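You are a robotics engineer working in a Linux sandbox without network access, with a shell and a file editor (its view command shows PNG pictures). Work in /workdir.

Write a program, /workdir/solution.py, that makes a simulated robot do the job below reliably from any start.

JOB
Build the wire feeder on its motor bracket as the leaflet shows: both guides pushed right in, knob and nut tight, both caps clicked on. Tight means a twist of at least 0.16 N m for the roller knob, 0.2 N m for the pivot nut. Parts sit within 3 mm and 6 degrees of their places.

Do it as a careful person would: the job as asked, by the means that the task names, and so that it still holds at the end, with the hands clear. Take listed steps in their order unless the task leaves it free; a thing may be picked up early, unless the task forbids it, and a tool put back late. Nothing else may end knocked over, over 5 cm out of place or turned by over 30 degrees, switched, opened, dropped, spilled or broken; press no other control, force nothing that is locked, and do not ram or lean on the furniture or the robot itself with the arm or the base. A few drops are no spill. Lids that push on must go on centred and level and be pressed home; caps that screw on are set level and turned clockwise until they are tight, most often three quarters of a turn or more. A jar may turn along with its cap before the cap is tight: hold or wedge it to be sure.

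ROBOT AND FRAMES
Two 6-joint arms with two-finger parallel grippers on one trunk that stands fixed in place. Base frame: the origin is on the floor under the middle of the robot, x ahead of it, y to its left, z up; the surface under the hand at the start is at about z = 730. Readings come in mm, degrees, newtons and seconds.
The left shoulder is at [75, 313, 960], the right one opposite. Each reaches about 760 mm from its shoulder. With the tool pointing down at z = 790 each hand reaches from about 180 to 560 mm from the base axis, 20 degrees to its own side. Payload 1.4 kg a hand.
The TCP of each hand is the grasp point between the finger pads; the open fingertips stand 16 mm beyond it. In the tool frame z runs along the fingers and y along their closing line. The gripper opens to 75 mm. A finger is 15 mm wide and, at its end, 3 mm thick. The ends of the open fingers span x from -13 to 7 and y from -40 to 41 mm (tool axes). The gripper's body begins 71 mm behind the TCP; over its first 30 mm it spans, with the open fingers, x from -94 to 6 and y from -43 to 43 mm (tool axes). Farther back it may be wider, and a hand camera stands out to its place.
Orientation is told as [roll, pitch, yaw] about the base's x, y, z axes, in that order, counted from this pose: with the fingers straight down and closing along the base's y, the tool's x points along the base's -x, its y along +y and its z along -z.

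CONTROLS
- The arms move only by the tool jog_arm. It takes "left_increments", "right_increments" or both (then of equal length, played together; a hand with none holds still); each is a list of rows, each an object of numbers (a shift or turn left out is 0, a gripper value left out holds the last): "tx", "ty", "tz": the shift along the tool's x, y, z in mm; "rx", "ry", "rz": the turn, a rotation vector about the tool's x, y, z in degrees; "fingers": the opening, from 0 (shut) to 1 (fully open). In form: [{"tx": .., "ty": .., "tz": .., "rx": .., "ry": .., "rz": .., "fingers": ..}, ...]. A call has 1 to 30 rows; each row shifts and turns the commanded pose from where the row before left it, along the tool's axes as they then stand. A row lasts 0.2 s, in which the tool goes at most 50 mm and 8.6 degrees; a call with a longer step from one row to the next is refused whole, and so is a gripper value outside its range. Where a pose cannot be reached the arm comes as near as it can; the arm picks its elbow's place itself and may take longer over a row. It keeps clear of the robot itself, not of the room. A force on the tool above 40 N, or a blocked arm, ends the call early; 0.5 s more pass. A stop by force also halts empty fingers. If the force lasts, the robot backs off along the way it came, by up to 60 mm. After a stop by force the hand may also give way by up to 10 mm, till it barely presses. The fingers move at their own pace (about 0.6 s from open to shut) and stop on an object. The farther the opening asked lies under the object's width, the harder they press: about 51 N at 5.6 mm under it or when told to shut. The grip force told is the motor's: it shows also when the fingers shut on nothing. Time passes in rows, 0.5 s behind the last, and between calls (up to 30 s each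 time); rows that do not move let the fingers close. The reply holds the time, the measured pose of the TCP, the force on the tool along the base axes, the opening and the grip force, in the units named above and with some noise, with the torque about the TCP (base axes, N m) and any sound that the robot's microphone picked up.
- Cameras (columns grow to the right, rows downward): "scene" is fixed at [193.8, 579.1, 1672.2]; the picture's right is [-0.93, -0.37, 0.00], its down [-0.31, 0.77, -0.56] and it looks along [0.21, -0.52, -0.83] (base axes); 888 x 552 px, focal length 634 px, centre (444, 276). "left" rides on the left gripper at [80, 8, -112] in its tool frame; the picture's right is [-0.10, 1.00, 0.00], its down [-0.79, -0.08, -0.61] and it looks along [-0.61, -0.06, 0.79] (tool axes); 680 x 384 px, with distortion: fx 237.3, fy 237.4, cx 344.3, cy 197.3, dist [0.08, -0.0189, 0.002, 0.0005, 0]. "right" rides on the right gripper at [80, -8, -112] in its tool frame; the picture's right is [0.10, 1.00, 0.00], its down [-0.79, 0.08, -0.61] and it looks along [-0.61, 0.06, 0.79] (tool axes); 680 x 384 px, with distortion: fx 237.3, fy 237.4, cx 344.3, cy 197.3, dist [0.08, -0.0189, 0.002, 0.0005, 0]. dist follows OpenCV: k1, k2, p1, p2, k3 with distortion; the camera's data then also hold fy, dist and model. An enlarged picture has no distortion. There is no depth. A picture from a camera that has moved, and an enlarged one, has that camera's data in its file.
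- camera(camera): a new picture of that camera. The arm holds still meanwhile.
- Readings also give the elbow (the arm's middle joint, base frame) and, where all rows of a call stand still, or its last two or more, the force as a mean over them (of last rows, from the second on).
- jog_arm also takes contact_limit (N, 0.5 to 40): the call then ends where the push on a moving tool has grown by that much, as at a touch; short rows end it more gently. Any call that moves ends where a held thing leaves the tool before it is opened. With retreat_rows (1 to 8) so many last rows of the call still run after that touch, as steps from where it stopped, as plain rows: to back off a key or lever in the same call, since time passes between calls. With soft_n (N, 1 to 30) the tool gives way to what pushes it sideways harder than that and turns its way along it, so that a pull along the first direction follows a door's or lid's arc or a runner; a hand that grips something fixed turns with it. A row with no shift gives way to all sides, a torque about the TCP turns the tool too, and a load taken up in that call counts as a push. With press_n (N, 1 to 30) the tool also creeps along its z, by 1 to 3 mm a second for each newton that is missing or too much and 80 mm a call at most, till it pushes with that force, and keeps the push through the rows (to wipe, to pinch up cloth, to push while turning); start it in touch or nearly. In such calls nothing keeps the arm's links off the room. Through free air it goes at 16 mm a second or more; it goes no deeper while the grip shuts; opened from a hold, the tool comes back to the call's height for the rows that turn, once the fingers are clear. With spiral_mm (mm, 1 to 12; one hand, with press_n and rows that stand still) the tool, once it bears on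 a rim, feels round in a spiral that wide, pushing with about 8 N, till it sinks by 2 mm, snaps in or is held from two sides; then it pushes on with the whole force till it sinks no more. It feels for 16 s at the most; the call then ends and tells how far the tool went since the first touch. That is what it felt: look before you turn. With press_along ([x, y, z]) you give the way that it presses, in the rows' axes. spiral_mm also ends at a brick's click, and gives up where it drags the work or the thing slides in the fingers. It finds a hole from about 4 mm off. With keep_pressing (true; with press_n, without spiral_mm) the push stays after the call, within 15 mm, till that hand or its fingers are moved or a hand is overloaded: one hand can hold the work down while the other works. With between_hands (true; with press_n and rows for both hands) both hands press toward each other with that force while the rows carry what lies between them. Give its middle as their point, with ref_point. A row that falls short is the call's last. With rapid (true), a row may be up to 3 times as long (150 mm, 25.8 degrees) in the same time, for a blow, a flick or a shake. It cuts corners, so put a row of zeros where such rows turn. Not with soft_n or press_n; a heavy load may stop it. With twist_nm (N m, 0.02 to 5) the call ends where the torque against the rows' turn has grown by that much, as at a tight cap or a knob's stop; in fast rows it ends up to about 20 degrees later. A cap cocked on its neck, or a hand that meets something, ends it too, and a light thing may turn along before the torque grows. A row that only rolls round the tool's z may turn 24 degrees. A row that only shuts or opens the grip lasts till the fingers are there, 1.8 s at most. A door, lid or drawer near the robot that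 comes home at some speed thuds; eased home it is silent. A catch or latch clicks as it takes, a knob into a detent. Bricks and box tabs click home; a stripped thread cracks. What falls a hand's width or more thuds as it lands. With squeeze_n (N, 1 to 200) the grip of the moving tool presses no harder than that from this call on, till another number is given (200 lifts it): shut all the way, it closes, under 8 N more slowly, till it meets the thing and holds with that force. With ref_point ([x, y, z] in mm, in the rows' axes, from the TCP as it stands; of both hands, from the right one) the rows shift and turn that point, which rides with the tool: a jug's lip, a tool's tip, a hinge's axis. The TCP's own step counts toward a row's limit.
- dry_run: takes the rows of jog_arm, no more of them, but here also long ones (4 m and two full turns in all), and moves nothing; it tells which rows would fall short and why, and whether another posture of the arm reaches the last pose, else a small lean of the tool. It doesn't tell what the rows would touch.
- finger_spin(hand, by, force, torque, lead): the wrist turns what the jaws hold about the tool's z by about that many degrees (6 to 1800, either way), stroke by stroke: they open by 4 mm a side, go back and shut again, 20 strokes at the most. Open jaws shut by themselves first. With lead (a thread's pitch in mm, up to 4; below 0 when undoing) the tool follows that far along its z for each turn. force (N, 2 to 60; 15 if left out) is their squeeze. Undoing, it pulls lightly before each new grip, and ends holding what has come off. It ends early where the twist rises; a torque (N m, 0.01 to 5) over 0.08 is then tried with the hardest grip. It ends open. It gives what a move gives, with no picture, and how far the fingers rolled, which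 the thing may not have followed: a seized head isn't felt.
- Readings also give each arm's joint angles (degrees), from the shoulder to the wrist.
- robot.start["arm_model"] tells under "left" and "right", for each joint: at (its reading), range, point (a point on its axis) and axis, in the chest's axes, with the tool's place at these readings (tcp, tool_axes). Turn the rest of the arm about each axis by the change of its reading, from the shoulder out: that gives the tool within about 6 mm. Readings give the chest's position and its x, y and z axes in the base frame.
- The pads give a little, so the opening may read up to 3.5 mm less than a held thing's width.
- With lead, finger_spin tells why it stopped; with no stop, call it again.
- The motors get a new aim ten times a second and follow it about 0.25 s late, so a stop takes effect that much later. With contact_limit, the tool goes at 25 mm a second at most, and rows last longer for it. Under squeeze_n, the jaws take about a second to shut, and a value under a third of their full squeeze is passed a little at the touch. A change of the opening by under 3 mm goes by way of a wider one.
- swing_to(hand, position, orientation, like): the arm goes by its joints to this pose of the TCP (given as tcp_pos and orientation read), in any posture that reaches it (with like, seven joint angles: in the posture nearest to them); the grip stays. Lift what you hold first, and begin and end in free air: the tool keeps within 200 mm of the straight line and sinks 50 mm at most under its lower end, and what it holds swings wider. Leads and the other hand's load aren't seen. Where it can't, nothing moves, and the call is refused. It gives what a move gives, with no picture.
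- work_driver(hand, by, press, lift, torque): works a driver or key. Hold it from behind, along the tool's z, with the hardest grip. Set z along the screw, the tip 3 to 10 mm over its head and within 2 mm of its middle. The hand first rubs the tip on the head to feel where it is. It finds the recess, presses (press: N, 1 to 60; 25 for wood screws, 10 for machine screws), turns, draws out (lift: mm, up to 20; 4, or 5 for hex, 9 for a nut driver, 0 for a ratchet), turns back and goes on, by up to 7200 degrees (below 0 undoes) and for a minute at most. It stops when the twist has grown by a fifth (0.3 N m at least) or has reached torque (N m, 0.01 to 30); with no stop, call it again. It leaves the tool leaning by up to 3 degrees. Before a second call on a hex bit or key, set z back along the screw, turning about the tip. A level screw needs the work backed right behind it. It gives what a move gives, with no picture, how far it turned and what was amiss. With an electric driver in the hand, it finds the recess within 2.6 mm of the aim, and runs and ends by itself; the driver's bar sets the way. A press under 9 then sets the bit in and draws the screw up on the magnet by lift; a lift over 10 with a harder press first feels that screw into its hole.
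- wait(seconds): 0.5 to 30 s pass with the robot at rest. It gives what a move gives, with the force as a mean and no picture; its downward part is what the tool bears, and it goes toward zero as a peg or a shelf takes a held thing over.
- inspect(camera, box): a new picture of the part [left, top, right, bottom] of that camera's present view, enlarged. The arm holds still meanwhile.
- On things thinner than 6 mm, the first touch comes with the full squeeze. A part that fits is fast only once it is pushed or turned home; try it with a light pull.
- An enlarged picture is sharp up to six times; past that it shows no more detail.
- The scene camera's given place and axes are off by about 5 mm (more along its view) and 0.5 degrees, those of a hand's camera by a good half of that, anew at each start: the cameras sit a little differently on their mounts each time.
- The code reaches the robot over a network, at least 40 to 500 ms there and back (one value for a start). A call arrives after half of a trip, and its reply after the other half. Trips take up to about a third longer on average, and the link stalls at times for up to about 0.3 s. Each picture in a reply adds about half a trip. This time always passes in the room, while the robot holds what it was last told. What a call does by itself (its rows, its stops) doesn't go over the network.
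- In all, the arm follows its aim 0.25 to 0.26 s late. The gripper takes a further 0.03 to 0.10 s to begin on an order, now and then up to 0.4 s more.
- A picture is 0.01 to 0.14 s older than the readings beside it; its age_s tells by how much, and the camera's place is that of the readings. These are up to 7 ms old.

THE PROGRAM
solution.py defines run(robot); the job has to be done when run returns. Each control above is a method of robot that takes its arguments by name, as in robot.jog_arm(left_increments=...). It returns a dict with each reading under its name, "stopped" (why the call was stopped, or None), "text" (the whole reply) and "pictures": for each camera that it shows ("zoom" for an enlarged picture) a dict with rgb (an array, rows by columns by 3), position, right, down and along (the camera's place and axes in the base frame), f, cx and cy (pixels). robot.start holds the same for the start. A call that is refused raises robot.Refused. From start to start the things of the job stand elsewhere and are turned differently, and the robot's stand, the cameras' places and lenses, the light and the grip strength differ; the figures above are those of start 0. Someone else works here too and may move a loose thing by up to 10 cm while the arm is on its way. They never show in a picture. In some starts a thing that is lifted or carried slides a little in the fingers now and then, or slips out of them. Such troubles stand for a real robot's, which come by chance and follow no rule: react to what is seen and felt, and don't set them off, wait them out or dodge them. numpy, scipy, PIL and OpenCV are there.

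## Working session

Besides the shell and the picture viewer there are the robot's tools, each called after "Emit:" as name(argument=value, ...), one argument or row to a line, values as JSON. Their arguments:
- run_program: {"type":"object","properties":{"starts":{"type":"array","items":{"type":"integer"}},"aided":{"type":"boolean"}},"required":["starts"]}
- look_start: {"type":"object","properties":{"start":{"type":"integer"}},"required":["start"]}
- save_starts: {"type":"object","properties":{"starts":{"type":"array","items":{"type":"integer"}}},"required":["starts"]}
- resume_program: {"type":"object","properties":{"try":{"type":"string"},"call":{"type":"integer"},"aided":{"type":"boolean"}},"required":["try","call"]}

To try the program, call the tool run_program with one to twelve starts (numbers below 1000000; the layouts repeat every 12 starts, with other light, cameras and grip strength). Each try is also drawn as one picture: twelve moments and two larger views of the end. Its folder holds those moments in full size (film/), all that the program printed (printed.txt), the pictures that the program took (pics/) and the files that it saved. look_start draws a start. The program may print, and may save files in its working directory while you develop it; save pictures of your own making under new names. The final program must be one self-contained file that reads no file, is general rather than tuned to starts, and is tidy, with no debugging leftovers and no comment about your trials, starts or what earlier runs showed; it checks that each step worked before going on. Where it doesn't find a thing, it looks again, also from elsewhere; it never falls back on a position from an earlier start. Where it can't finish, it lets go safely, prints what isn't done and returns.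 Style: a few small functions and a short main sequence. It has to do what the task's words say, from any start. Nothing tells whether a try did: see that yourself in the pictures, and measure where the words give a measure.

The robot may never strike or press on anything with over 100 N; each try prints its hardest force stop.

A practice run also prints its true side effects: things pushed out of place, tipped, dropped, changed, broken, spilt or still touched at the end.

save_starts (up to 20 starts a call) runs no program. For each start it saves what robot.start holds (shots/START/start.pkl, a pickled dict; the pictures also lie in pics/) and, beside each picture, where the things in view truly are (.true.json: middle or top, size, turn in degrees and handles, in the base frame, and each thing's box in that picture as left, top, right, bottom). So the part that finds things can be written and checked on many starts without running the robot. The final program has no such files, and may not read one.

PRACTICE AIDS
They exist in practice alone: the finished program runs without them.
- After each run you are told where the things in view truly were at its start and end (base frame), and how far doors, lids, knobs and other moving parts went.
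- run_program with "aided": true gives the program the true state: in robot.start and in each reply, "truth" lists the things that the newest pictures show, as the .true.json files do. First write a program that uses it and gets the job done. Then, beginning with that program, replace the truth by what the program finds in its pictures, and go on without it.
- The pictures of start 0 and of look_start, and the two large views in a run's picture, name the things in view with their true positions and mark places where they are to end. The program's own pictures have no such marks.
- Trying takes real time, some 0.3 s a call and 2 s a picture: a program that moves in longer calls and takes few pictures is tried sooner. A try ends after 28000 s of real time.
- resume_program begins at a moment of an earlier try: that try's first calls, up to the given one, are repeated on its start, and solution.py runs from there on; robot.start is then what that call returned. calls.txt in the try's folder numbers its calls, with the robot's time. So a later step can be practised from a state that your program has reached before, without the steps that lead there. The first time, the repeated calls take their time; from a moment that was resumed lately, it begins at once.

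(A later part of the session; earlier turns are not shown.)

```bash
cd /workdir/dev; cat src/00_* src/10_* src/20_* 
```

```text
"""Builds the wire feeder on its motor bracket, in the leaflet's order.

The joint readings are only good to some millimetres and degrees, so all fine work is done relative to the
hand cameras: simple shape models of the bracket and of the parts are fitted to the edges in their pictures.
Poses are 4 x 4 matrices; units are mm, degrees, newtons and seconds.
"""
import functools
import itertools
from dataclasses import dataclass, field

import cv2
import numpy as np
from numpy.lib.stride_tricks import sliding_window_view
from numpy.linalg import inv, norm
from scipy import ndimage
from scipy.optimize import least_squares
from scipy.spatial import ConvexHull, KDTree
from scipy.spatial.transform import Rotation

X, Y, Z = np.eye(3)
HERE = np.eye(4)
TABLE = 730.0


class Trouble(Exception):
    """A step did not work out; the message says how."""


# ---------------------------------------------------------------------------------------------- poses

def shift(*offset):
    pose = np.eye(4)
    pose[:3, 3] = np.ravel(offset)
    return pose


def turn(axis, angle=1.0):
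    pose = np.eye(4)
    pose[:3, :3] = cv2.Rodrigues(np.radians(angle) * np.asarray(axis, float))[0]
    return pose


def from_step(step):
    return shift(step[:3]) @ turn(step[3:])


def to_step(pose):
    return np.r_[pose[:3, 3], Rotation.from_matrix(pose[:3, :3]).as_rotvec(degrees=True)]


def carry(pose, points):
    return np.asarray(points) @ pose[:3, :3].T + pose[:3, 3]


def placed(poses, points):
    """The points as each of many poses carries them."""
    return points @ np.swapaxes(poses[..., :3, :3], -1, -2) + poses[..., None, :3, 3]


def unit(vector):
    return vector / np.maximum(norm(vector, axis=-1, keepdims=True), 1e-12)


def angle_between(a, b):
    return np.degrees(np.arctan2(norm(np.cross(a, b)), np.dot(a, b)))


def about(point, rotation):
    return shift(point) @ rotation @ shift(-point)


def aimed(pose, axis, direction):
    """The pose, turned on the spot by the least that makes its own `axis` point along `direction`."""
    now = pose[:3, :3] @ axis
    swing = turn(unit(np.cross(now, direction)), angle_between(now, direction))
    return about(pose[:3, 3], swing) @ pose


def spun(pose, across):
    """The pose, turned about its z so that its y comes nearest to the given direction."""
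    x, y, _ = across @ pose[:3, :3]
    return pose @ turn(Z, np.degrees(np.arctan2(-x, y)))
# ---------------------------------------------------------------------------------------------- shapes

class Shape:
    """Convex solids, and the edges by which a camera knows them.

    An edge sample is a point, its tangent, two normals of which one must face the eye, and one that must not.
    A cone is kept as its frame and end circles, since its outline depends on the view.
    """

    def __init__(self, solids=(), edges=np.zeros((0, 5, 3)), cones=()):
        self.solids, self.edges, self.cones = list(solids), edges, list(cones)

    def __add__(self, other):
        return Shape(self.solids + other.solids, np.vstack([self.edges, other.edges]), self.cones + other.cones)

    def at(self, pose):
        edges = self.edges @ pose[:3, :3].T
        edges[:, 0] += pose[:3, 3]
        back = inv(pose)
        solids = [(carry(pose, corners), planes @ back) for corners, planes in self.solids]
        return Shape(solids, edges, [(pose @ frame, *ends) for frame, *ends in self.cones])

    def plain(self):
        """The same solids without their edges."""
        return Shape(self.solids)

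    def corners(self):
        return np.vstack([solid[0] for solid in self.solids])

    def hides(self, points, eye):
        """Which of the points cannot be seen from the eye."""
        hidden = np.zeros(len(points), bool)
        for _, planes in self.solids:
            start = planes[:, :3] @ points.T + planes[:, 3:] + 0.1
            end = (planes[:, :3] @ eye + planes[:, 3] + 0.1)[:, None]
            crossing = start / (start - end + 1e-9)
            enters = np.where(start > 0, np.where(end > 0, 2, crossing), 0).max(0)
            hidden |= enters < np.where(end > 0, crossing, 1).min(0)
        return hidden

    def distance(self, points, limit):
        """About how far each point is from the shape, up to the limit; below zero inside it."""
        flat = points.reshape(-1, 3)
        nearest = np.full(len(flat), limit, float)
        for corners, planes in self.solids:
            near = np.arange(len(flat))
            for axis in (2, 1, 0):
                along = flat[near, axis]
                near = near[(along > corners[:, axis].min() - limit) & (along < corners[:, axis].max() + limit)]
            nearest[near] = np.minimum(nearest[near], (flat[near] @ planes[:, :3].T + planes[:, 3]).max(1))
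        return nearest.reshape(points.shape[:-1])

    def outline(self, eye):
        """Points and tangents of the edges and rounded outlines that face the eye."""
        facing = np.einsum('nij,nj->in', self.edges[:, 2:], unit(eye - self.edges[:, 0]))
        samples = [self.edges[(facing[:2].max(0) > 0.1) & (facing[2] <= 0.1), :2]]
        for frame, z0, r0, z1, r1 in self.cones:
            x, y, z = (eye - frame[:3, 3]) @ frame[:3, :3]
            graze = (r0 + (r1 - r0) * (z - z0) / (z1 - z0)) / np.hypot(x, y)
            for side in (-1, 1) if abs(graze) < 0.8 else ():
                angle = np.arctan2(y, x) + side * np.arccos(graze)
                out = np.array([np.cos(angle), np.sin(angle), 0])
                samples.append(line(*carry(frame, [r0 * out + z0 * Z, r1 * out + z1 * Z])).edges[:, :2])
        samples = np.vstack(samples)
        return samples[:, 0], samples[:, 1]


def edge(points, tangents, face, other_face, away=0):
    return Shape(edges=np.stack(np.broadcast_arrays(points, tangents, face, other_face, away), 1))


def line(start, end, face=Z, other_face=Z, away=0):
    span = np.subtract(end, start)
    count = int(min(norm(span) * 1.25, 3.1 * norm(span) ** 0.5))
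    return edge(start + np.outer(np.arange(1, count + 1) / (count + 1), span), unit(span), face, other_face, away)


def spokes(count):
    angles = np.arange(count) * 2 * np.pi / count
    return np.c_[np.cos(angles), np.sin(angles), np.zeros(count)]


def ring(z, radius, face=Z, rim=False):
    """A circle round the z axis: a mark on a flat face or, as a rim, that face's outer edge."""
    out = spokes(int(17.1 * radius ** 0.5))
    return edge(radius * out + z * Z, np.cross(Z, out), face, out if rim else face)


def solid(corners):
    corners = np.array(corners, float)
    return Shape([(corners, np.unique(ConvexHull(corners).equations.round(5), axis=0))])


def box(xs, ys, zs):
    corners = np.array(list(itertools.product(xs, ys, zs)), float)
    shape = solid(corners)
    for a, b in itertools.combinations(corners, 2):
        if np.count_nonzero(a - b) == 1:
            shape += line(a, b, *np.diag(np.sign(a - corners.mean(0)))[a == b])
    return shape


def bevelled_box(xs, ys, zs, bevel, dark=False):
    """A box with cut edges; of a dark one only the outline shows."""
    corners = np.array(list(itertools.product(xs, ys, zs)), float)
    outward = np.sign(corners - corners.mean(0))
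    inner = corners - bevel * outward
    shape = solid(np.vstack([inner + bevel * outward * axis for axis in (X, Y, Z)]))
    for a, b in itertools.combinations(range(8), 2):
        faces = np.diag(outward[a])[outward[a] == outward[b]]
        for face in faces if len(faces) == 2 else ():
            cut = unit(faces.sum(0))
            for normals in ((face, face, cut), (cut, cut, face)) if dark else [(face, cut)]:
                shape += line(inner[a] + bevel * face, inner[b] + bevel * face, *normals)
    return shape


def cone(z0, r0, z1, r1, rims=(True, True)):
    shape = solid(np.vstack([r0 * spokes(16) + z0 * Z, r1 * spokes(16) + z1 * Z]))
    for z, radius, face in itertools.compress(((z0, r0, -Z), (z1, r1, Z)), rims):
        shape += ring(z, radius, face, rim=True)
    return shape + Shape(cones=[(HERE, z0, r0, z1, r1)])


def cylinder(z0, z1, radius, rims=(True, True)):
    return cone(z0, radius, z1, radius, rims)


def joined(shapes):
    return sum(shapes, Shape())
# ---------------------------------------------------------------------------------------------- the things

SHAFT, PIVOT, LEVER_POST = shift(0, -36, 0), shift(-45, 16, 0), shift(47, -46, 0)
WOOD, GREEN, GREY, YELLOW, RED, BLUE, HIDDEN = range(7)
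BEARING_PIN = shift(45, -23, 0)
NO_RIM, LOWER_RIM, UPPER_RIM = (False, False), (True, False), (False, True)


def bracket_shape():
    """The motor bracket; its origin lies on the table under its middle, and x runs from IN to OUT."""
    base = bevelled_box((-85, 85), (-80, 80), (0, 3.5), 0.5, dark=True)
    base += joined(ring(4, 3.33).at(shift(x, y, 0)) for x in (-74, 74) for y in (-68, 68))
    stand = box((-28, 28), (-64, -8), (4, 58)) + box((-55, 57), (59, 63), (4, 58))
    plate = bevelled_box((-59.93, 59.93), (-64.93, 64.93), (58, 65.8), 1.63, dark=True)
    plate += joined(ring(66, 3.87).at(shift(x, y, 0)) for x, y in ((-24, -54), (24, -54), (-20, 52), (20, 52)))
    stops = box((-15, 20), (25, 29), (65, 74)) + box((37, 57), (46, 54), (65, 80))
    block = box((43.9, 60.1), (-9.06, 9.06), (63, 85))
    block += (ring(43.9, 4.35, -Z) + ring(60.1, 4.35)).at(shift(0, 0, 78) @ turn(Y, 90))
    blocks = joined(block.at(shift(0, -20, 0) @ turn(Z, angle)) for angle in (0, 180))
    shaft = cylinder(66, 71, 7.95, UPPER_RIM) + cylinder(72, 81.6, 4.9, UPPER_RIM) + cylinder(82, 93.5, 3).plain()
    pivot = cylinder(66, 79, 3.9, NO_RIM) + cylinder(79, 89.5, 3).plain()
    post = cylinder(66, 85.1, 6.95) + cone(85.1, 6.95, 86.1, 6.1, UPPER_RIM)
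    post += cylinder(86, 100.85, 2.9, UPPER_RIM) + cone(100.85, 2.9, 102.1, 1.9, UPPER_RIM)
    posts = shaft.at(SHAFT) + pivot.at(PIVOT) + post.at(LEVER_POST)
    return base + stand.plain() + plate + stops.plain() + blocks + posts


def guide_shape():
    head = cylinder(0.3, 15.2, 7) + cone(15.2, 7, 16, 6.3, NO_RIM) + ring(16, 2.7)
    return head + cylinder(-29, 0.3, 4, NO_RIM) + cone(-38, 1.7, -29, 4, LOWER_RIM)


def roller_shape():
    body = cylinder(0.75, 11.25, 15) + cone(11.25, 15, 12, 14.4, UPPER_RIM) + ring(12, 5.96)
    groove = ring(4.6, 15, rim=True) + ring(6.5, 15, rim=True)
    return body + groove + cone(0, 14.4, 0.75, 15, NO_RIM)


def knob_shape():
    top = cylinder(14, 16.1, 12.7) + cone(16.1, 12.7, 17, 12, UPPER_RIM)
    return ring(0, 3.9, -Z) + cylinder(0, 5.5, 8, LOWER_RIM) + cylinder(5.5, 13.3, 13.5) + top


def arm_shape():
    hub = cylinder(0, 14, 9) + ring(14, 4.7) + ring(0, 4.7, -Z)
    bar = bevelled_box((5, 102), (-7, 7), (0, 13.9), 1.5) + bevelled_box((34, 56), (-31.6, -5), (0, 7), 1.5)
    pin = cylinder(7, 23.7, 4, UPPER_RIM) + cone(23.7, 4, 25, 2.77, UPPER_RIM)
    fork = bevelled_box((82, 102), (-7.1, 7.1), (13.9, 21), 1)
    fork += joined(bevelled_box(prong, (-7.1, 7.1), (21, 29.1), 1) for prong in ((82, 88.4), (96, 102)))
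    return hub + bar + pin.at(BEARING_PIN) + fork


def nut_shape():
    top = cone(14.2, 12.5, 15, 11.9, UPPER_RIM) + ring(15, 3.94)
    return ring(0, 3.9, -Z) + cylinder(0, 5, 7, LOWER_RIM) + cylinder(5, 14.2, 12.5) + top


def bearing_shape():
    rings = ((9, 11.05), (8.4, 10.45), (8.4, 6.5), (9, 6), (9, 4.9), (8.4, 4.38))
    face = ring(9, 12.38, rim=True) + joined(ring(z, radius) for z, radius in rings)
    body = cone(0, 12.4, 0.53, 13, NO_RIM) + cylinder(0.53, 8.37, 13)
    return body + face + joined(ring(9 - z, radius, -Z) for z, radius in rings)


def cap_shape():
    groove = ring(8.23, 7.19, rim=True) + ring(9.63, 7.19, rim=True)
    return ring(0, 4, -Z) + cylinder(0, 11, 7.19) + groove + cone(11, 7.19, 12, 6.43, UPPER_RIM)


def lever_shape():
    """The tension lever; its origin lies under its eye, and its rod runs along x."""
    face = ring(8, 6.9, rim=True) + ring(8, 3.93) + ring(7.2, 3.34)
    eye = cylinder(0.1, 7.1, 7.45) + face + ring(0, 3.93, -Z) + ring(0.8, 3.34, -Z)
    rod = cylinder(6, 72, 2.35, NO_RIM) + cylinder(72, 73.2, 6.95) + cylinder(73.2, 81.4, 5.8).plain()
    knob = cone(81.4, 9.1, 82.25, 9.97, LOWER_RIM) + cylinder(82.25, 110.8, 9.97)
    return eye + (rod + knob).at(shift(0, 0, 4) @ turn(Y, 90))


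class Hold:
    """A round or flat-sided stretch of a part, along the z of a frame, where the pads may take it."""

    def __init__(self, width, start, end, frame=HERE, flat=False):
        self.width, self.ends, self.frame, self.flat = width, np.outer([start, end], Z), frame, flat
        self.middle = carry(frame, self.ends.mean(0))


@dataclass(eq=False)
class Part:
    """A part, which goes onto its seat along its own -z."""
    name: str
    shape: Shape
    colour: int
    seat: np.ndarray            # its place on the bracket
    travel: float               # from the first touch to the seat
    holds: list                 # it is put on by the first; a second serves to lay it down better
    clicks: bool = False        # it snaps on
    round: bool = True          # its turn about z does not matter
    play: float = 9.0           # or else how far that turn may be off when it is put on
    height: float = 0.0         # given if it fits either way up
    torque: float = 0.0         # given if it screws on
    rides: str = ''             # the part that carries its seat
    clamps: str = ''            # the part that can no longer swing once it is tight
    pose: np.ndarray = None     # where it was last seen or let go
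    sure: float = 0.0           # how sure it is that it lies there
    fast: bool = False          # it has been felt to be tight, or has clicked
    tried: list = field(default_factory=list)   # hands and tool poses with which it has been gripped, and a weight

    def __post_init__(self):
        middles = [corners.mean(0) for corners, _ in self.shape.solids]
        volumes = [ConvexHull(corners).volume for corners, _ in self.shape.solids]
        self.home, self.hold = self.seat, self.holds[0]
        self.corners = self.shape.corners()
        self.size = np.ptp(self.corners, axis=0).max()
        self.middle = np.average(middles, 0, volumes)
        self.mark = middles[np.argmax(volumes)] if self.colour == RED else self.middle

    @property
    def width(self):
        return self.hold.width


def leaflet():
    """The parts in the order in which they go on."""
    arm, lever = PIVOT @ shift(0, 0, 66) @ turn(Z, 0.5), LEVER_POST @ shift(0, 0, 86) @ turn(Z, 90)
    tab = Hold(22.5, 15, 27, shift(45, 0, 3.5) @ turn(X, 90) @ turn(Z, 90), flat=True)
    handle = Hold(20, 84, 96, shift(0, 0, 4) @ turn(Y, 90))
    return [
        Part('inlet guide', guide_shape(), BLUE, shift(-60, -20, 78) @ turn(Y, -90), 38, [Hold(14, 6, 16)]),
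        Part('outlet guide', guide_shape(), YELLOW, shift(60, -20, 78) @ turn(Y, 90), 38, [Hold(14, 6, 16)]),
        Part('drive roller', roller_shape(), GREY, SHAFT @ shift(0, 0, 72), 22, [Hold(30, 1, 11)], height=12),
        Part('roller knob', knob_shape(), GREY, SHAFT @ shift(0, 0, 84), 10, [Hold(27, 5, 14)], torque=0.16),
        Part('pressure arm', arm_shape(), GREY, arm, 24, [Hold(18.8, 1, 13), tab], round=False),
        Part('pivot nut', nut_shape(), YELLOW, PIVOT @ shift(0, 0, 80), 10, [Hold(25, 5, 14)], torque=0.2,
             clamps='pressure arm'),
        Part('pressure bearing', bearing_shape(), RED, arm @ BEARING_PIN @ shift(0, 0, 7), 18, [Hold(26, 0.5, 8.5)],
             height=9, rides='pressure arm'),
        Part('bearing cap', cap_shape(), GREY, arm @ BEARING_PIN @ shift(0, 0, 17), 8, [Hold(14, 1, 11)],
             clicks=True, rides='pressure arm'),
        Part('tension lever', lever_shape(), RED, lever, 16, [Hold(15, 0.5, 7.5), handle], round=False, play=3.5, height=8),
        Part('lever cap', cap_shape(), YELLOW, LEVER_POST @ shift(0, 0, 95), 7, [Hold(14, 1, 11)], clicks=True),
    ]


def finger_sections(opening):
    """Corners of a finger's cross-sections in the tool's frame, from its tip to its root."""
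    sections = ((16, -5.5, 6.2, 3), (-13, -33, 5.8, 8.5), (-52, -95, 5.8, 26), (-71, -95, 5.8, 26))
    return np.array([[(x, opening / 2 + y, z) for x in (back, front) for y in (0, thick)]
                     for z, back, front, thick in sections])


def fingers_shape(opening):
    sections = finger_sections(opening)
    fingers = joined(solid(np.vstack(sections[k:k + 2]) * [1, side, 1]) for k in (0, 1) for side in (-1, 1))
    return fingers + solid(list(itertools.product((-94, 6), (-50, 50), (-100, -62))))


def finger_edges(opening):
    """The edges of the fingers that their own camera sees."""
    edges = np.array([[(5, 0, 16), (-5, 0, 16)], [(-6.84, -0.35, 14), (-33.2, 0.91, -14)],
                      [(5.59, 3.27, 14), (5.61, 7.69, -10.9)], [(5.61, 7.69, -10.9), (5.47, 20, -40)],
                      [(6.15, 0, 15.5), (6.15, 2.5, 15.5)]]) + opening / 2 * Y
    return joined(line(*(ends * [1, side, 1]), X, X) for ends in edges for side in (-1, 1))
```

```bash
cd /workdir/dev; cat src/30_* src/35_* src/37_* src/45_*
```

```text
# ---------------------------------------------------------------------------------------------- edge fitting

class Picture:
    """An enlarged, and so undistorted, picture with the camera's pose and the fingers that cover part of it."""

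    def __init__(self, data, camera, cover):
        self.camera, self.cover = camera, cover
        self.rgb = data['rgb'].astype(np.float32)
        self.focal = data['f']
        self.centre = np.array([data['cx'], data['cy']]) - 0.5
        self.size = np.array(self.rgb.shape[1::-1])

    def project(self, points):
        return points[..., :2] / np.maximum(points[..., 2:], 1.0) * self.focal + self.centre

    def on_level(self, pixel, height):
        """The point at this height that the pixel shows."""
        ray = self.camera[:3, :3] @ [*(pixel - self.centre), self.focal]
        return self.camera[:3, 3] + ray * (height - self.camera[2, 3]) / min(ray[2], -1)

    def scale_on_table(self):
        """Pixels per mm where the middle of the picture meets the table."""
        return max(0.5, self.focal / carry(inv(self.camera), self.on_level(self.size / 2, TABLE))[2])

    def silhouette(self, shape, margin):
        """The pixels that show the shape or come within `margin` mm of it."""
        mask = np.zeros(self.rgb.shape[:2], np.uint8)
        for corners, _ in shape.solids:
            seen = carry(inv(self.camera), corners)
            if seen[:, 2].min() > 5:
                outline = cv2.convexHull(self.project(seen).round().astype(np.int32))
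                cv2.fillConvexPoly(mask, outline, 1)
                cv2.polylines(mask, [outline], True, 1, 1 + int(2 * margin * self.focal / seen[:, 2].max()))
        return mask > 0

    def shows(self, pixels, margin=2):
        return np.all((pixels > margin) & (pixels < self.size - 1 - margin), -1)

    def steps_across(self, pixels, normals, reach):
        """Offsets and strengths (0 to 1) of the colour steps on short lines through the pixels."""
        pace = max(1.0, reach / 10)
        offsets = np.arange(-np.ceil(reach / pace) - 2, np.ceil(reach / pace) + 3) * pace
        smooth = cv2.GaussianBlur(self.rgb, (0, 0), 0.8 * pace)
        lines = pixels[:, None] + offsets[:, None] * normals[:, None]
        beside = 1.5 * pace * normals[:, None, ::-1] * [1, -1]
        colours = sum(cv2.remap(smooth, (lines + k * beside).astype(np.float32), None, cv2.INTER_LINEAR,
                                borderMode=cv2.BORDER_REPLICATE) for k in (-1, 0, 1)) / 3
        slope = norm(colours[:, 2:] - colours[:, :-2], axis=2)
        before, here, after = slope[:, :-2], slope[:, 1:-1], slope[:, 2:]
        strength = np.where((here > before) & (here >= after), np.maximum(here - 5, 0), 0)
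        finer = np.clip(0.5 * (after - before) / np.maximum(2 * here - before - after, 1e-6), -1, 1)
        return offsets[2:-2] + finer * pace, strength / (strength + 20)


def visible_edges(shape, pose, picture, cover, most=np.inf):
    """The edge samples that the picture shows, their pixels and normals, and the share of the shape that is in view.

    The pose and the cover are given in the camera's frame.
    """
    eye = inv(pose)[:3, 3]
    points, tangents = shape.outline(eye)
    kept = np.flatnonzero(picture.shows(picture.project(carry(pose, points))))
    stride = 1 + int(len(kept) / most)
    kept = kept[::stride][~cover.hides(carry(pose, points[kept[::stride]]), np.zeros(3))]
    share = stride * len(kept) / len(points)
    kept = kept[~shape.hides(points[kept], eye)]
    pixels = picture.project(carry(pose, points[kept]))
    along = unit(picture.project(carry(pose, points[kept] + 0.1 * tangents[kept])) - pixels)
    return points[kept], pixels, along[:, ::-1] * [1, -1], share


class EdgeSearch:
    """The colour steps that a picture has near each of some edge samples."""

    def __init__(self, picture, samples, pose, reach):
        self.picture = picture
        self.points, self.pixels, self.normals = samples
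        self.scale = picture.focal / carry(pose, self.points)[:, 2:]
        usual = np.median(self.scale)
        offsets, self.strengths = picture.steps_across(self.pixels, self.normals * self.scale / usual, max(3, reach * usual))
        self.offsets = offsets * self.scale / usual

    def match(self, pose, spread):
        """For each sample: how far its likeliest edge lies (mm), its weight, and how a small step moves it."""
        seen = carry(pose, self.points)
        gaps = self.offsets - np.sum((self.picture.project(seen) - self.pixels) * self.normals, 1, keepdims=True)
        likely = self.strengths * np.exp(-0.5 * (gaps / np.maximum(spread * self.scale, 0.6)) ** 2)
        best = np.arange(len(gaps)), likely.argmax(1)
        push = np.c_[self.normals, -np.sum(self.normals * seen[:, :2], 1) / seen[:, 2]]
        push = (push * self.picture.focal / seen[:, 2:] / self.scale) @ pose[:3, :3]
        return (gaps / self.scale)[best], likely[best], np.c_[push, np.radians(np.cross(self.points, push))]


def fit_edges(shape, guess, picture, reach, doubt, cover):
    """Moves a shape onto the picture's edges; returns its pose, how well it fits (0 to 1) and how much it explains.

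    `reach` is how far off the edges may lie, `doubt` how far off the guess may be along and about the shape's
    own axes, and `cover` what else stands before the camera.
    """
    pose = guess
    hold = np.diag(1 / np.square(doubt, dtype=float))
    for span in np.geomspace(reach, 0.6, 2 + int(np.log2(reach / 0.6))):
        *samples, _ = visible_edges(shape, pose, picture, cover)
        if len(samples[0]) < 10:
            return guess, 0.0, 0.0
        search = EdgeSearch(picture, samples, pose, span)
        for spread in span * np.array([0.6, 0.45, 0.35, 0.25]):
            gaps, weights, moves = search.match(pose, spread)
            weighted = moves.T * weights / (4 * spread) ** 2
            strayed = to_step(inv(guess) @ pose)
            pose = pose @ from_step(np.linalg.solve(weighted @ moves + hold, weighted @ gaps - hold @ strayed))
    hits, spots = np.minimum(2 * weights, 1), search.pixels / np.median(search.scale)
    shares = 1 / KDTree(spots).query_ball_point(spots, 0.55, return_length=True)
    return pose, hits.mean(), (shares @ hits) ** 2 / shares.sum()
def edge_maps(picture, shrink, border):
    """How strongly each place of the shrunk picture looks like an edge, for eight directions."""
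    small = cv2.resize(picture.rgb, None, fx=shrink, fy=shrink, interpolation=cv2.INTER_AREA)
    slope = (cv2.Sobel(small, -1, 1, 0) + 1j * cv2.Sobel(small, -1, 0, 1)) / 4
    doubled = np.sum(slope ** 2, 2)
    strength = np.maximum(np.sqrt(np.abs(doubled)) - 5, 0)
    maps = []
    for angle in np.arange(8) * np.pi / 4:
        fitting = strength / (strength + 20) * np.maximum(np.cos(np.angle(doubled) - angle), 0) ** 2
        maps.append(np.pad(cv2.GaussianBlur(cv2.dilate(fitting, np.ones((3, 3))) + fitting, (0, 0), 0.7), border))
    return np.array(maps, np.float32) / 2


def slide_onto_edges(shape, guesses, picture, slack, grain, cover):
    """Slides each guess across the view, by up to `slack`, to where it matches best; the best comes first."""
    shrink = float(np.clip(guesses[0][2, 3] / picture.focal / grain, 0.05, 1))
    span = int(slack / grain) + 1
    windows = sliding_window_view(edge_maps(picture, shrink, span + 1), (2 * span + 1,) * 2, (1, 2))
    scored = []
    for guess in guesses:
        points, pixels, normals, share = visible_edges(shape, guess, picture, cover, most=240)
        if len(points) >= 10:
            ways = np.round(np.arctan2(normals[:, 1], normals[:, 0]) * 8 / np.pi).astype(int) % 8
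            columns, rows = (pixels * shrink).astype(int).T + 1
            _, score, _, best = cv2.minMaxLoc(windows[ways, rows, columns].sum(0) / (len(points) + 5))
            across = (np.array(best) - span) / shrink * carry(guess, points)[:, 2].mean() / picture.focal
            scored.append((score * share ** 0.5, shift(*across, 0) @ guess))
    return [guess for _, guess in sorted(scored, key=lambda entry: -entry[0])]


def best_fit(shape, guesses, picture, slack, doubt, cover=Shape(), grain=0.6, tries=3):
    """The fit near one of the guesses, the likeliest first, that explains the most."""
    to_camera = inv(picture.camera)
    cover, guesses = (cover + picture.cover).at(to_camera), to_camera @ guesses
    starts = slide_onto_edges(shape, guesses, picture, slack, grain, cover)[:tries]
    fits = [fit_edges(shape, start, picture, reach * grain, doubt, cover)
            for start, reach in [*itertools.product(starts, (2, 5)), (guesses[0], 5)]]
    pose, quality, evidence = max(fits, key=lambda fit: fit[2])
    return picture.camera @ pose, quality, evidence
# ---------------------------------------------------------------------------------------------- knowing the parts

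def colour_map(picture, cover):
    """The colour of each pixel, or HIDDEN behind the cover. The camera's cast is taken from the wood and the boards."""
    logs = np.log(cv2.GaussianBlur(picture.rgb, (0, 0), 1.0) + 6)
    tints = logs[..., ::2] - logs[..., 1:2]
    casts = np.vstack([tints[::4, ::4].reshape(-1, 2) - usual for usual in ((0.11, -0.26), (-0.35, -0.155))])
    casts = casts[np.abs(casts).max(1) < 0.13]
    red, blue = np.moveaxis(tints - (np.median(casts, 0) if len(casts) > 1000 else 0), 2, 0)
    rules = {HIDDEN: picture.silhouette(cover + picture.cover, 3), BLUE: (blue > 0.28) & (blue - red > 0.68),
             RED: red > 0.4 + 0.3 * np.maximum(-0.55 - blue, 0), YELLOW: blue < -0.5,
             GREEN: red + 0.5 * blue < -0.24, GREY: blue - 0.4 * red > -0.12}
    return np.select(list(rules.values()), list(rules), WOOD).astype(np.uint8)


def blobs(picture, colours, crowding):
    """Colour, place and area (mm2) of the patches that may be parts; `crowding` limits that colour round them."""
    scale = picture.scale_on_table()
    for colour in (BLUE, RED, YELLOW, GREY):
        mask = (colours == colour).astype(np.float32)
        if colour == GREY:
            mask = (cv2.GaussianBlur(mask, (0, 0), 3 * scale) > 0.6) & (cv2.blur(mask, (int(70 * scale),) * 2) < crowding)
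        mask = cv2.morphologyEx(mask.astype(np.uint8), cv2.MORPH_CLOSE, np.ones((int(8 * scale),) * 2))
        _, _, stats, middles = cv2.connectedComponentsWithStats(mask)
        for count, middle in zip(stats[1:, cv2.CC_STAT_AREA], middles[1:]):
            place = picture.on_level(middle, TABLE + 14)
            area = count * (carry(inv(picture.camera), place)[2] / picture.focal) ** 2
            if (6 if colour == RED else 25) < area < 4000 and 140 < place[0] < 740 and abs(place[1]) < 600:
                yield colour, place, area


def resting_turns(part):
    """The ways in which the part can lie on a flat table, but for its turn about the vertical; upright first."""
    hull = ConvexHull(part.corners)
    heights = -(hull.equations[:, :3] @ part.middle + hull.equations[:, 3])
    downs = []
    for height, down in sorted(zip(heights, hull.equations[:, :3]), key=lambda face: face[1][2]):
        steady = np.max(hull.equations @ [*(part.middle + height * down), 1]) < 1e-3 and height < 17
        down = np.array([np.hypot(*down[:2]), 0, down[2]]) if part.round else down
        needless = part.height and down[2] > 0.1
        if steady and not needless and all(angle_between(down, other) > 20 for other in downs):
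            downs.append(down)
    return [aimed(HERE, down + 1e-6 * X, -Z) for down in downs]


def laid(part, rotation, place):
    """The part's pose with this rotation, centred over `place` and with its lowest point level with that."""
    corners = carry(rotation, part.corners)
    return shift(place - corners.min(0) - np.ptp(corners, axis=0) * [0.5, 0.5, 0]) @ rotation


def guesses_at(part, eye, place, floor):
    """The poses in which the part may lie or lean on the floor, if the eye sees its mark in line with the place."""
    leaning = [turn(Y, tilt) for tilt in (22, 45, 158)[:2 if part.height else 3]] if part.size < 40 else []
    for rest in resting_turns(part) + leaning:
        count = 1 + int((12 + 0.35 * part.size) * (np.hypot(*rest[:2, 2]) if part.round else 1))
        for heading in np.arange(count) * 360 / count:
            pose = laid(part, turn(Z, heading) @ rest, floor * Z)
            mark = carry(pose, part.mark)
            yield shift(eye + (place - eye) * (mark[2] - eye[2]) / (place[2] - eye[2]) - mark) @ pose


def likeness(part, pose, picture, colours):
    """How much more of the part's colour there is inside its outline than just outside (0 to 1)."""
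    inside, wider = (picture.silhouette(part.shape.at(pose), margin) & (colours != HIDDEN) for margin in (0, 4))
    own = np.isin(colours, (part.colour, GREY if part.colour == RED else part.colour))
    contrast = own[inside].sum() / (inside.sum() + 50) - own[wider & ~inside].sum() / (wider.sum() - inside.sum() + 1)
    return np.clip(min(contrast / 0.6, 20 * np.sum(colours[inside] == part.colour) / (inside.sum() + 1)), 0, 1)


def looseness(part):
    """How far off a guess at a loose part may be."""
    return np.array([6, 6, 6, 8, 8, 0.001 if part.round else 5])


def settle(part, pose, picture, slack, cover):
    """Fits a loose part from the pose and from a few that lean and turn a little otherwise."""
    doubt = looseness(part)
    turns = np.vstack([0 * Z, spokes(8), 1.8 * spokes(8)]) + np.outer([0, -0.8, 0.8], Z)[:, None]
    turns = sorted(np.unique((turns * doubt[3:]).reshape(-1, 3).round(), axis=0), key=norm)
    guesses = [pose @ about(part.middle, turn(axis)) for axis in turns]
    return best_fit(part.shape, guesses, picture, slack, doubt, cover, 0.4 + part.size / 200, 4)


def lookalikes(part, pose):
    """Groups of poses with much the same outline as this one: a small part leaning any way, or a long one rolled."""
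    angles = np.arange(15, 180, 15)[:6 if part.height else None]
    if not part.round:
        return [[pose @ about(part.middle, turn(X, 1.7 * angle))] for angle in angles]
    return [[shift(carry(pose, part.middle)) @ turn(axis, angle) @ shift(-part.middle) for axis in spokes(24)]
            for angle in angles if part.size < 40]


def recognise(part, picture, colours, cover, place, floor, hints=()):
    """The pose in which the part fits best at a blob or near a hint, and how sure that is (0 to 1)."""
    def rated(pose, quality, evidence):
        to_camera = inv(picture.camera)
        afloat = max(0, abs(carry(pose, part.corners)[:, 2].min() - floor) - 10)
        share = visible_edges(part.shape, to_camera @ pose, picture, (cover + picture.cover).at(to_camera))[3]
        likely = likeness(part, pose, picture, colours) * np.exp(-(afloat / 12) ** 2)
        return pose, likely * quality * min(1, share + 0.3, evidence / 20), likely * evidence

    def best_of(fits):
        return max(itertools.starmap(rated, fits), key=lambda fit: fit[2])[:2]

    guesses, doubt = list(guesses_at(part, picture.camera[:3, 3], place, floor)), looseness(part)
    fits = [best_fit(part.shape, guesses, picture, 12 + part.size / 6, doubt, cover, 0.5 + part.size / 100, 5)]
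    if fits[0][1] > 0.15:
        fits.append(settle(part, fits[0][0], picture, 5, cover))
    fits += [settle(part, hint, picture, 12, cover) for hint in hints]
    pose, sure = best_of(fits)
    if 0.12 < sure < 0.6:
        others = [best_fit(part.shape, group, picture, 5, doubt, cover, tries=1) for group in lookalikes(part, pose)]
        pose, sure = best_of(fits + others)
    return pose, sure
# ---------------------------------------------------------------------------------------------- the table top

class Ground:
    """A map of how high the table, the boards and their cradles stand; NaN where none of them has been seen."""
    CELL, CORNER = 2.0, np.array([100, -700])

    def __init__(self):
        self.levels = np.full((350, 700), np.nan)
        self.places = np.dstack([np.moveaxis(np.indices(self.levels.shape), 0, 2) * self.CELL + self.CORNER,
                                 np.full(self.levels.shape, TABLE + 10)])
        self.filled = self.unseen = self.room = self.boards = self.tops = np.zeros(self.levels.shape)

    def learn(self, picture, colours):
        grey = np.log(picture.rgb[..., 1] + 6)
        size = picture.scale_on_table()
        bumps = np.abs(cv2.GaussianBlur(grey, (0, 0), 0.5 * size) - cv2.GaussianBlur(grey, (0, 0), 1.2 * size)) > 0.035
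        wood = ndimage.minimum_filter(colours == WOOD, 3 + int(2 * size))
        inner = ndimage.minimum_filter(colours == GREEN, int(7 * size)) & ~ndimage.maximum_filter(wood, int(20 * size))
        cradles = ndimage.maximum_filter(bumps & inner, int(4 * size))
        levels = np.select([cradles, colours == GREEN, wood], [23, 10, 0], np.nan)
        seen = carry(inv(picture.camera), self.places)
        pixels = picture.project(seen)
        shown = picture.shows(pixels) & (norm(seen, axis=2) < 520)
        found = levels[tuple(pixels[shown].round().astype(int).T[::-1])]
        self.levels[shown] = np.where(np.isnan(found), self.levels[shown], found)
        self.unseen, nearest = ndimage.distance_transform_edt(np.isnan(self.levels), self.CELL, return_indices=True)
        self.filled = self.levels[tuple(nearest)]
        self.room = sum(ndimage.distance_transform_edt((self.filled == level) & (self.unseen < 9), self.CELL)
                        for level in (0, 10))
        self.boards = ndimage.minimum_filter(np.minimum(self.filled, 10), 5)
        self.tops = self.filled + np.clip(2 * self.unseen - 40, 0, 200) * (self.places[..., 0] > 590)

    def under(self, points, layer):
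        """What a layer of the map holds under these points."""
        cells = np.clip((points[..., :2] - self.CORNER) / self.CELL + 0.5, 0, np.subtract(layer.shape, 1)).astype(int)
        return layer[cells[..., 0], cells[..., 1]]
```

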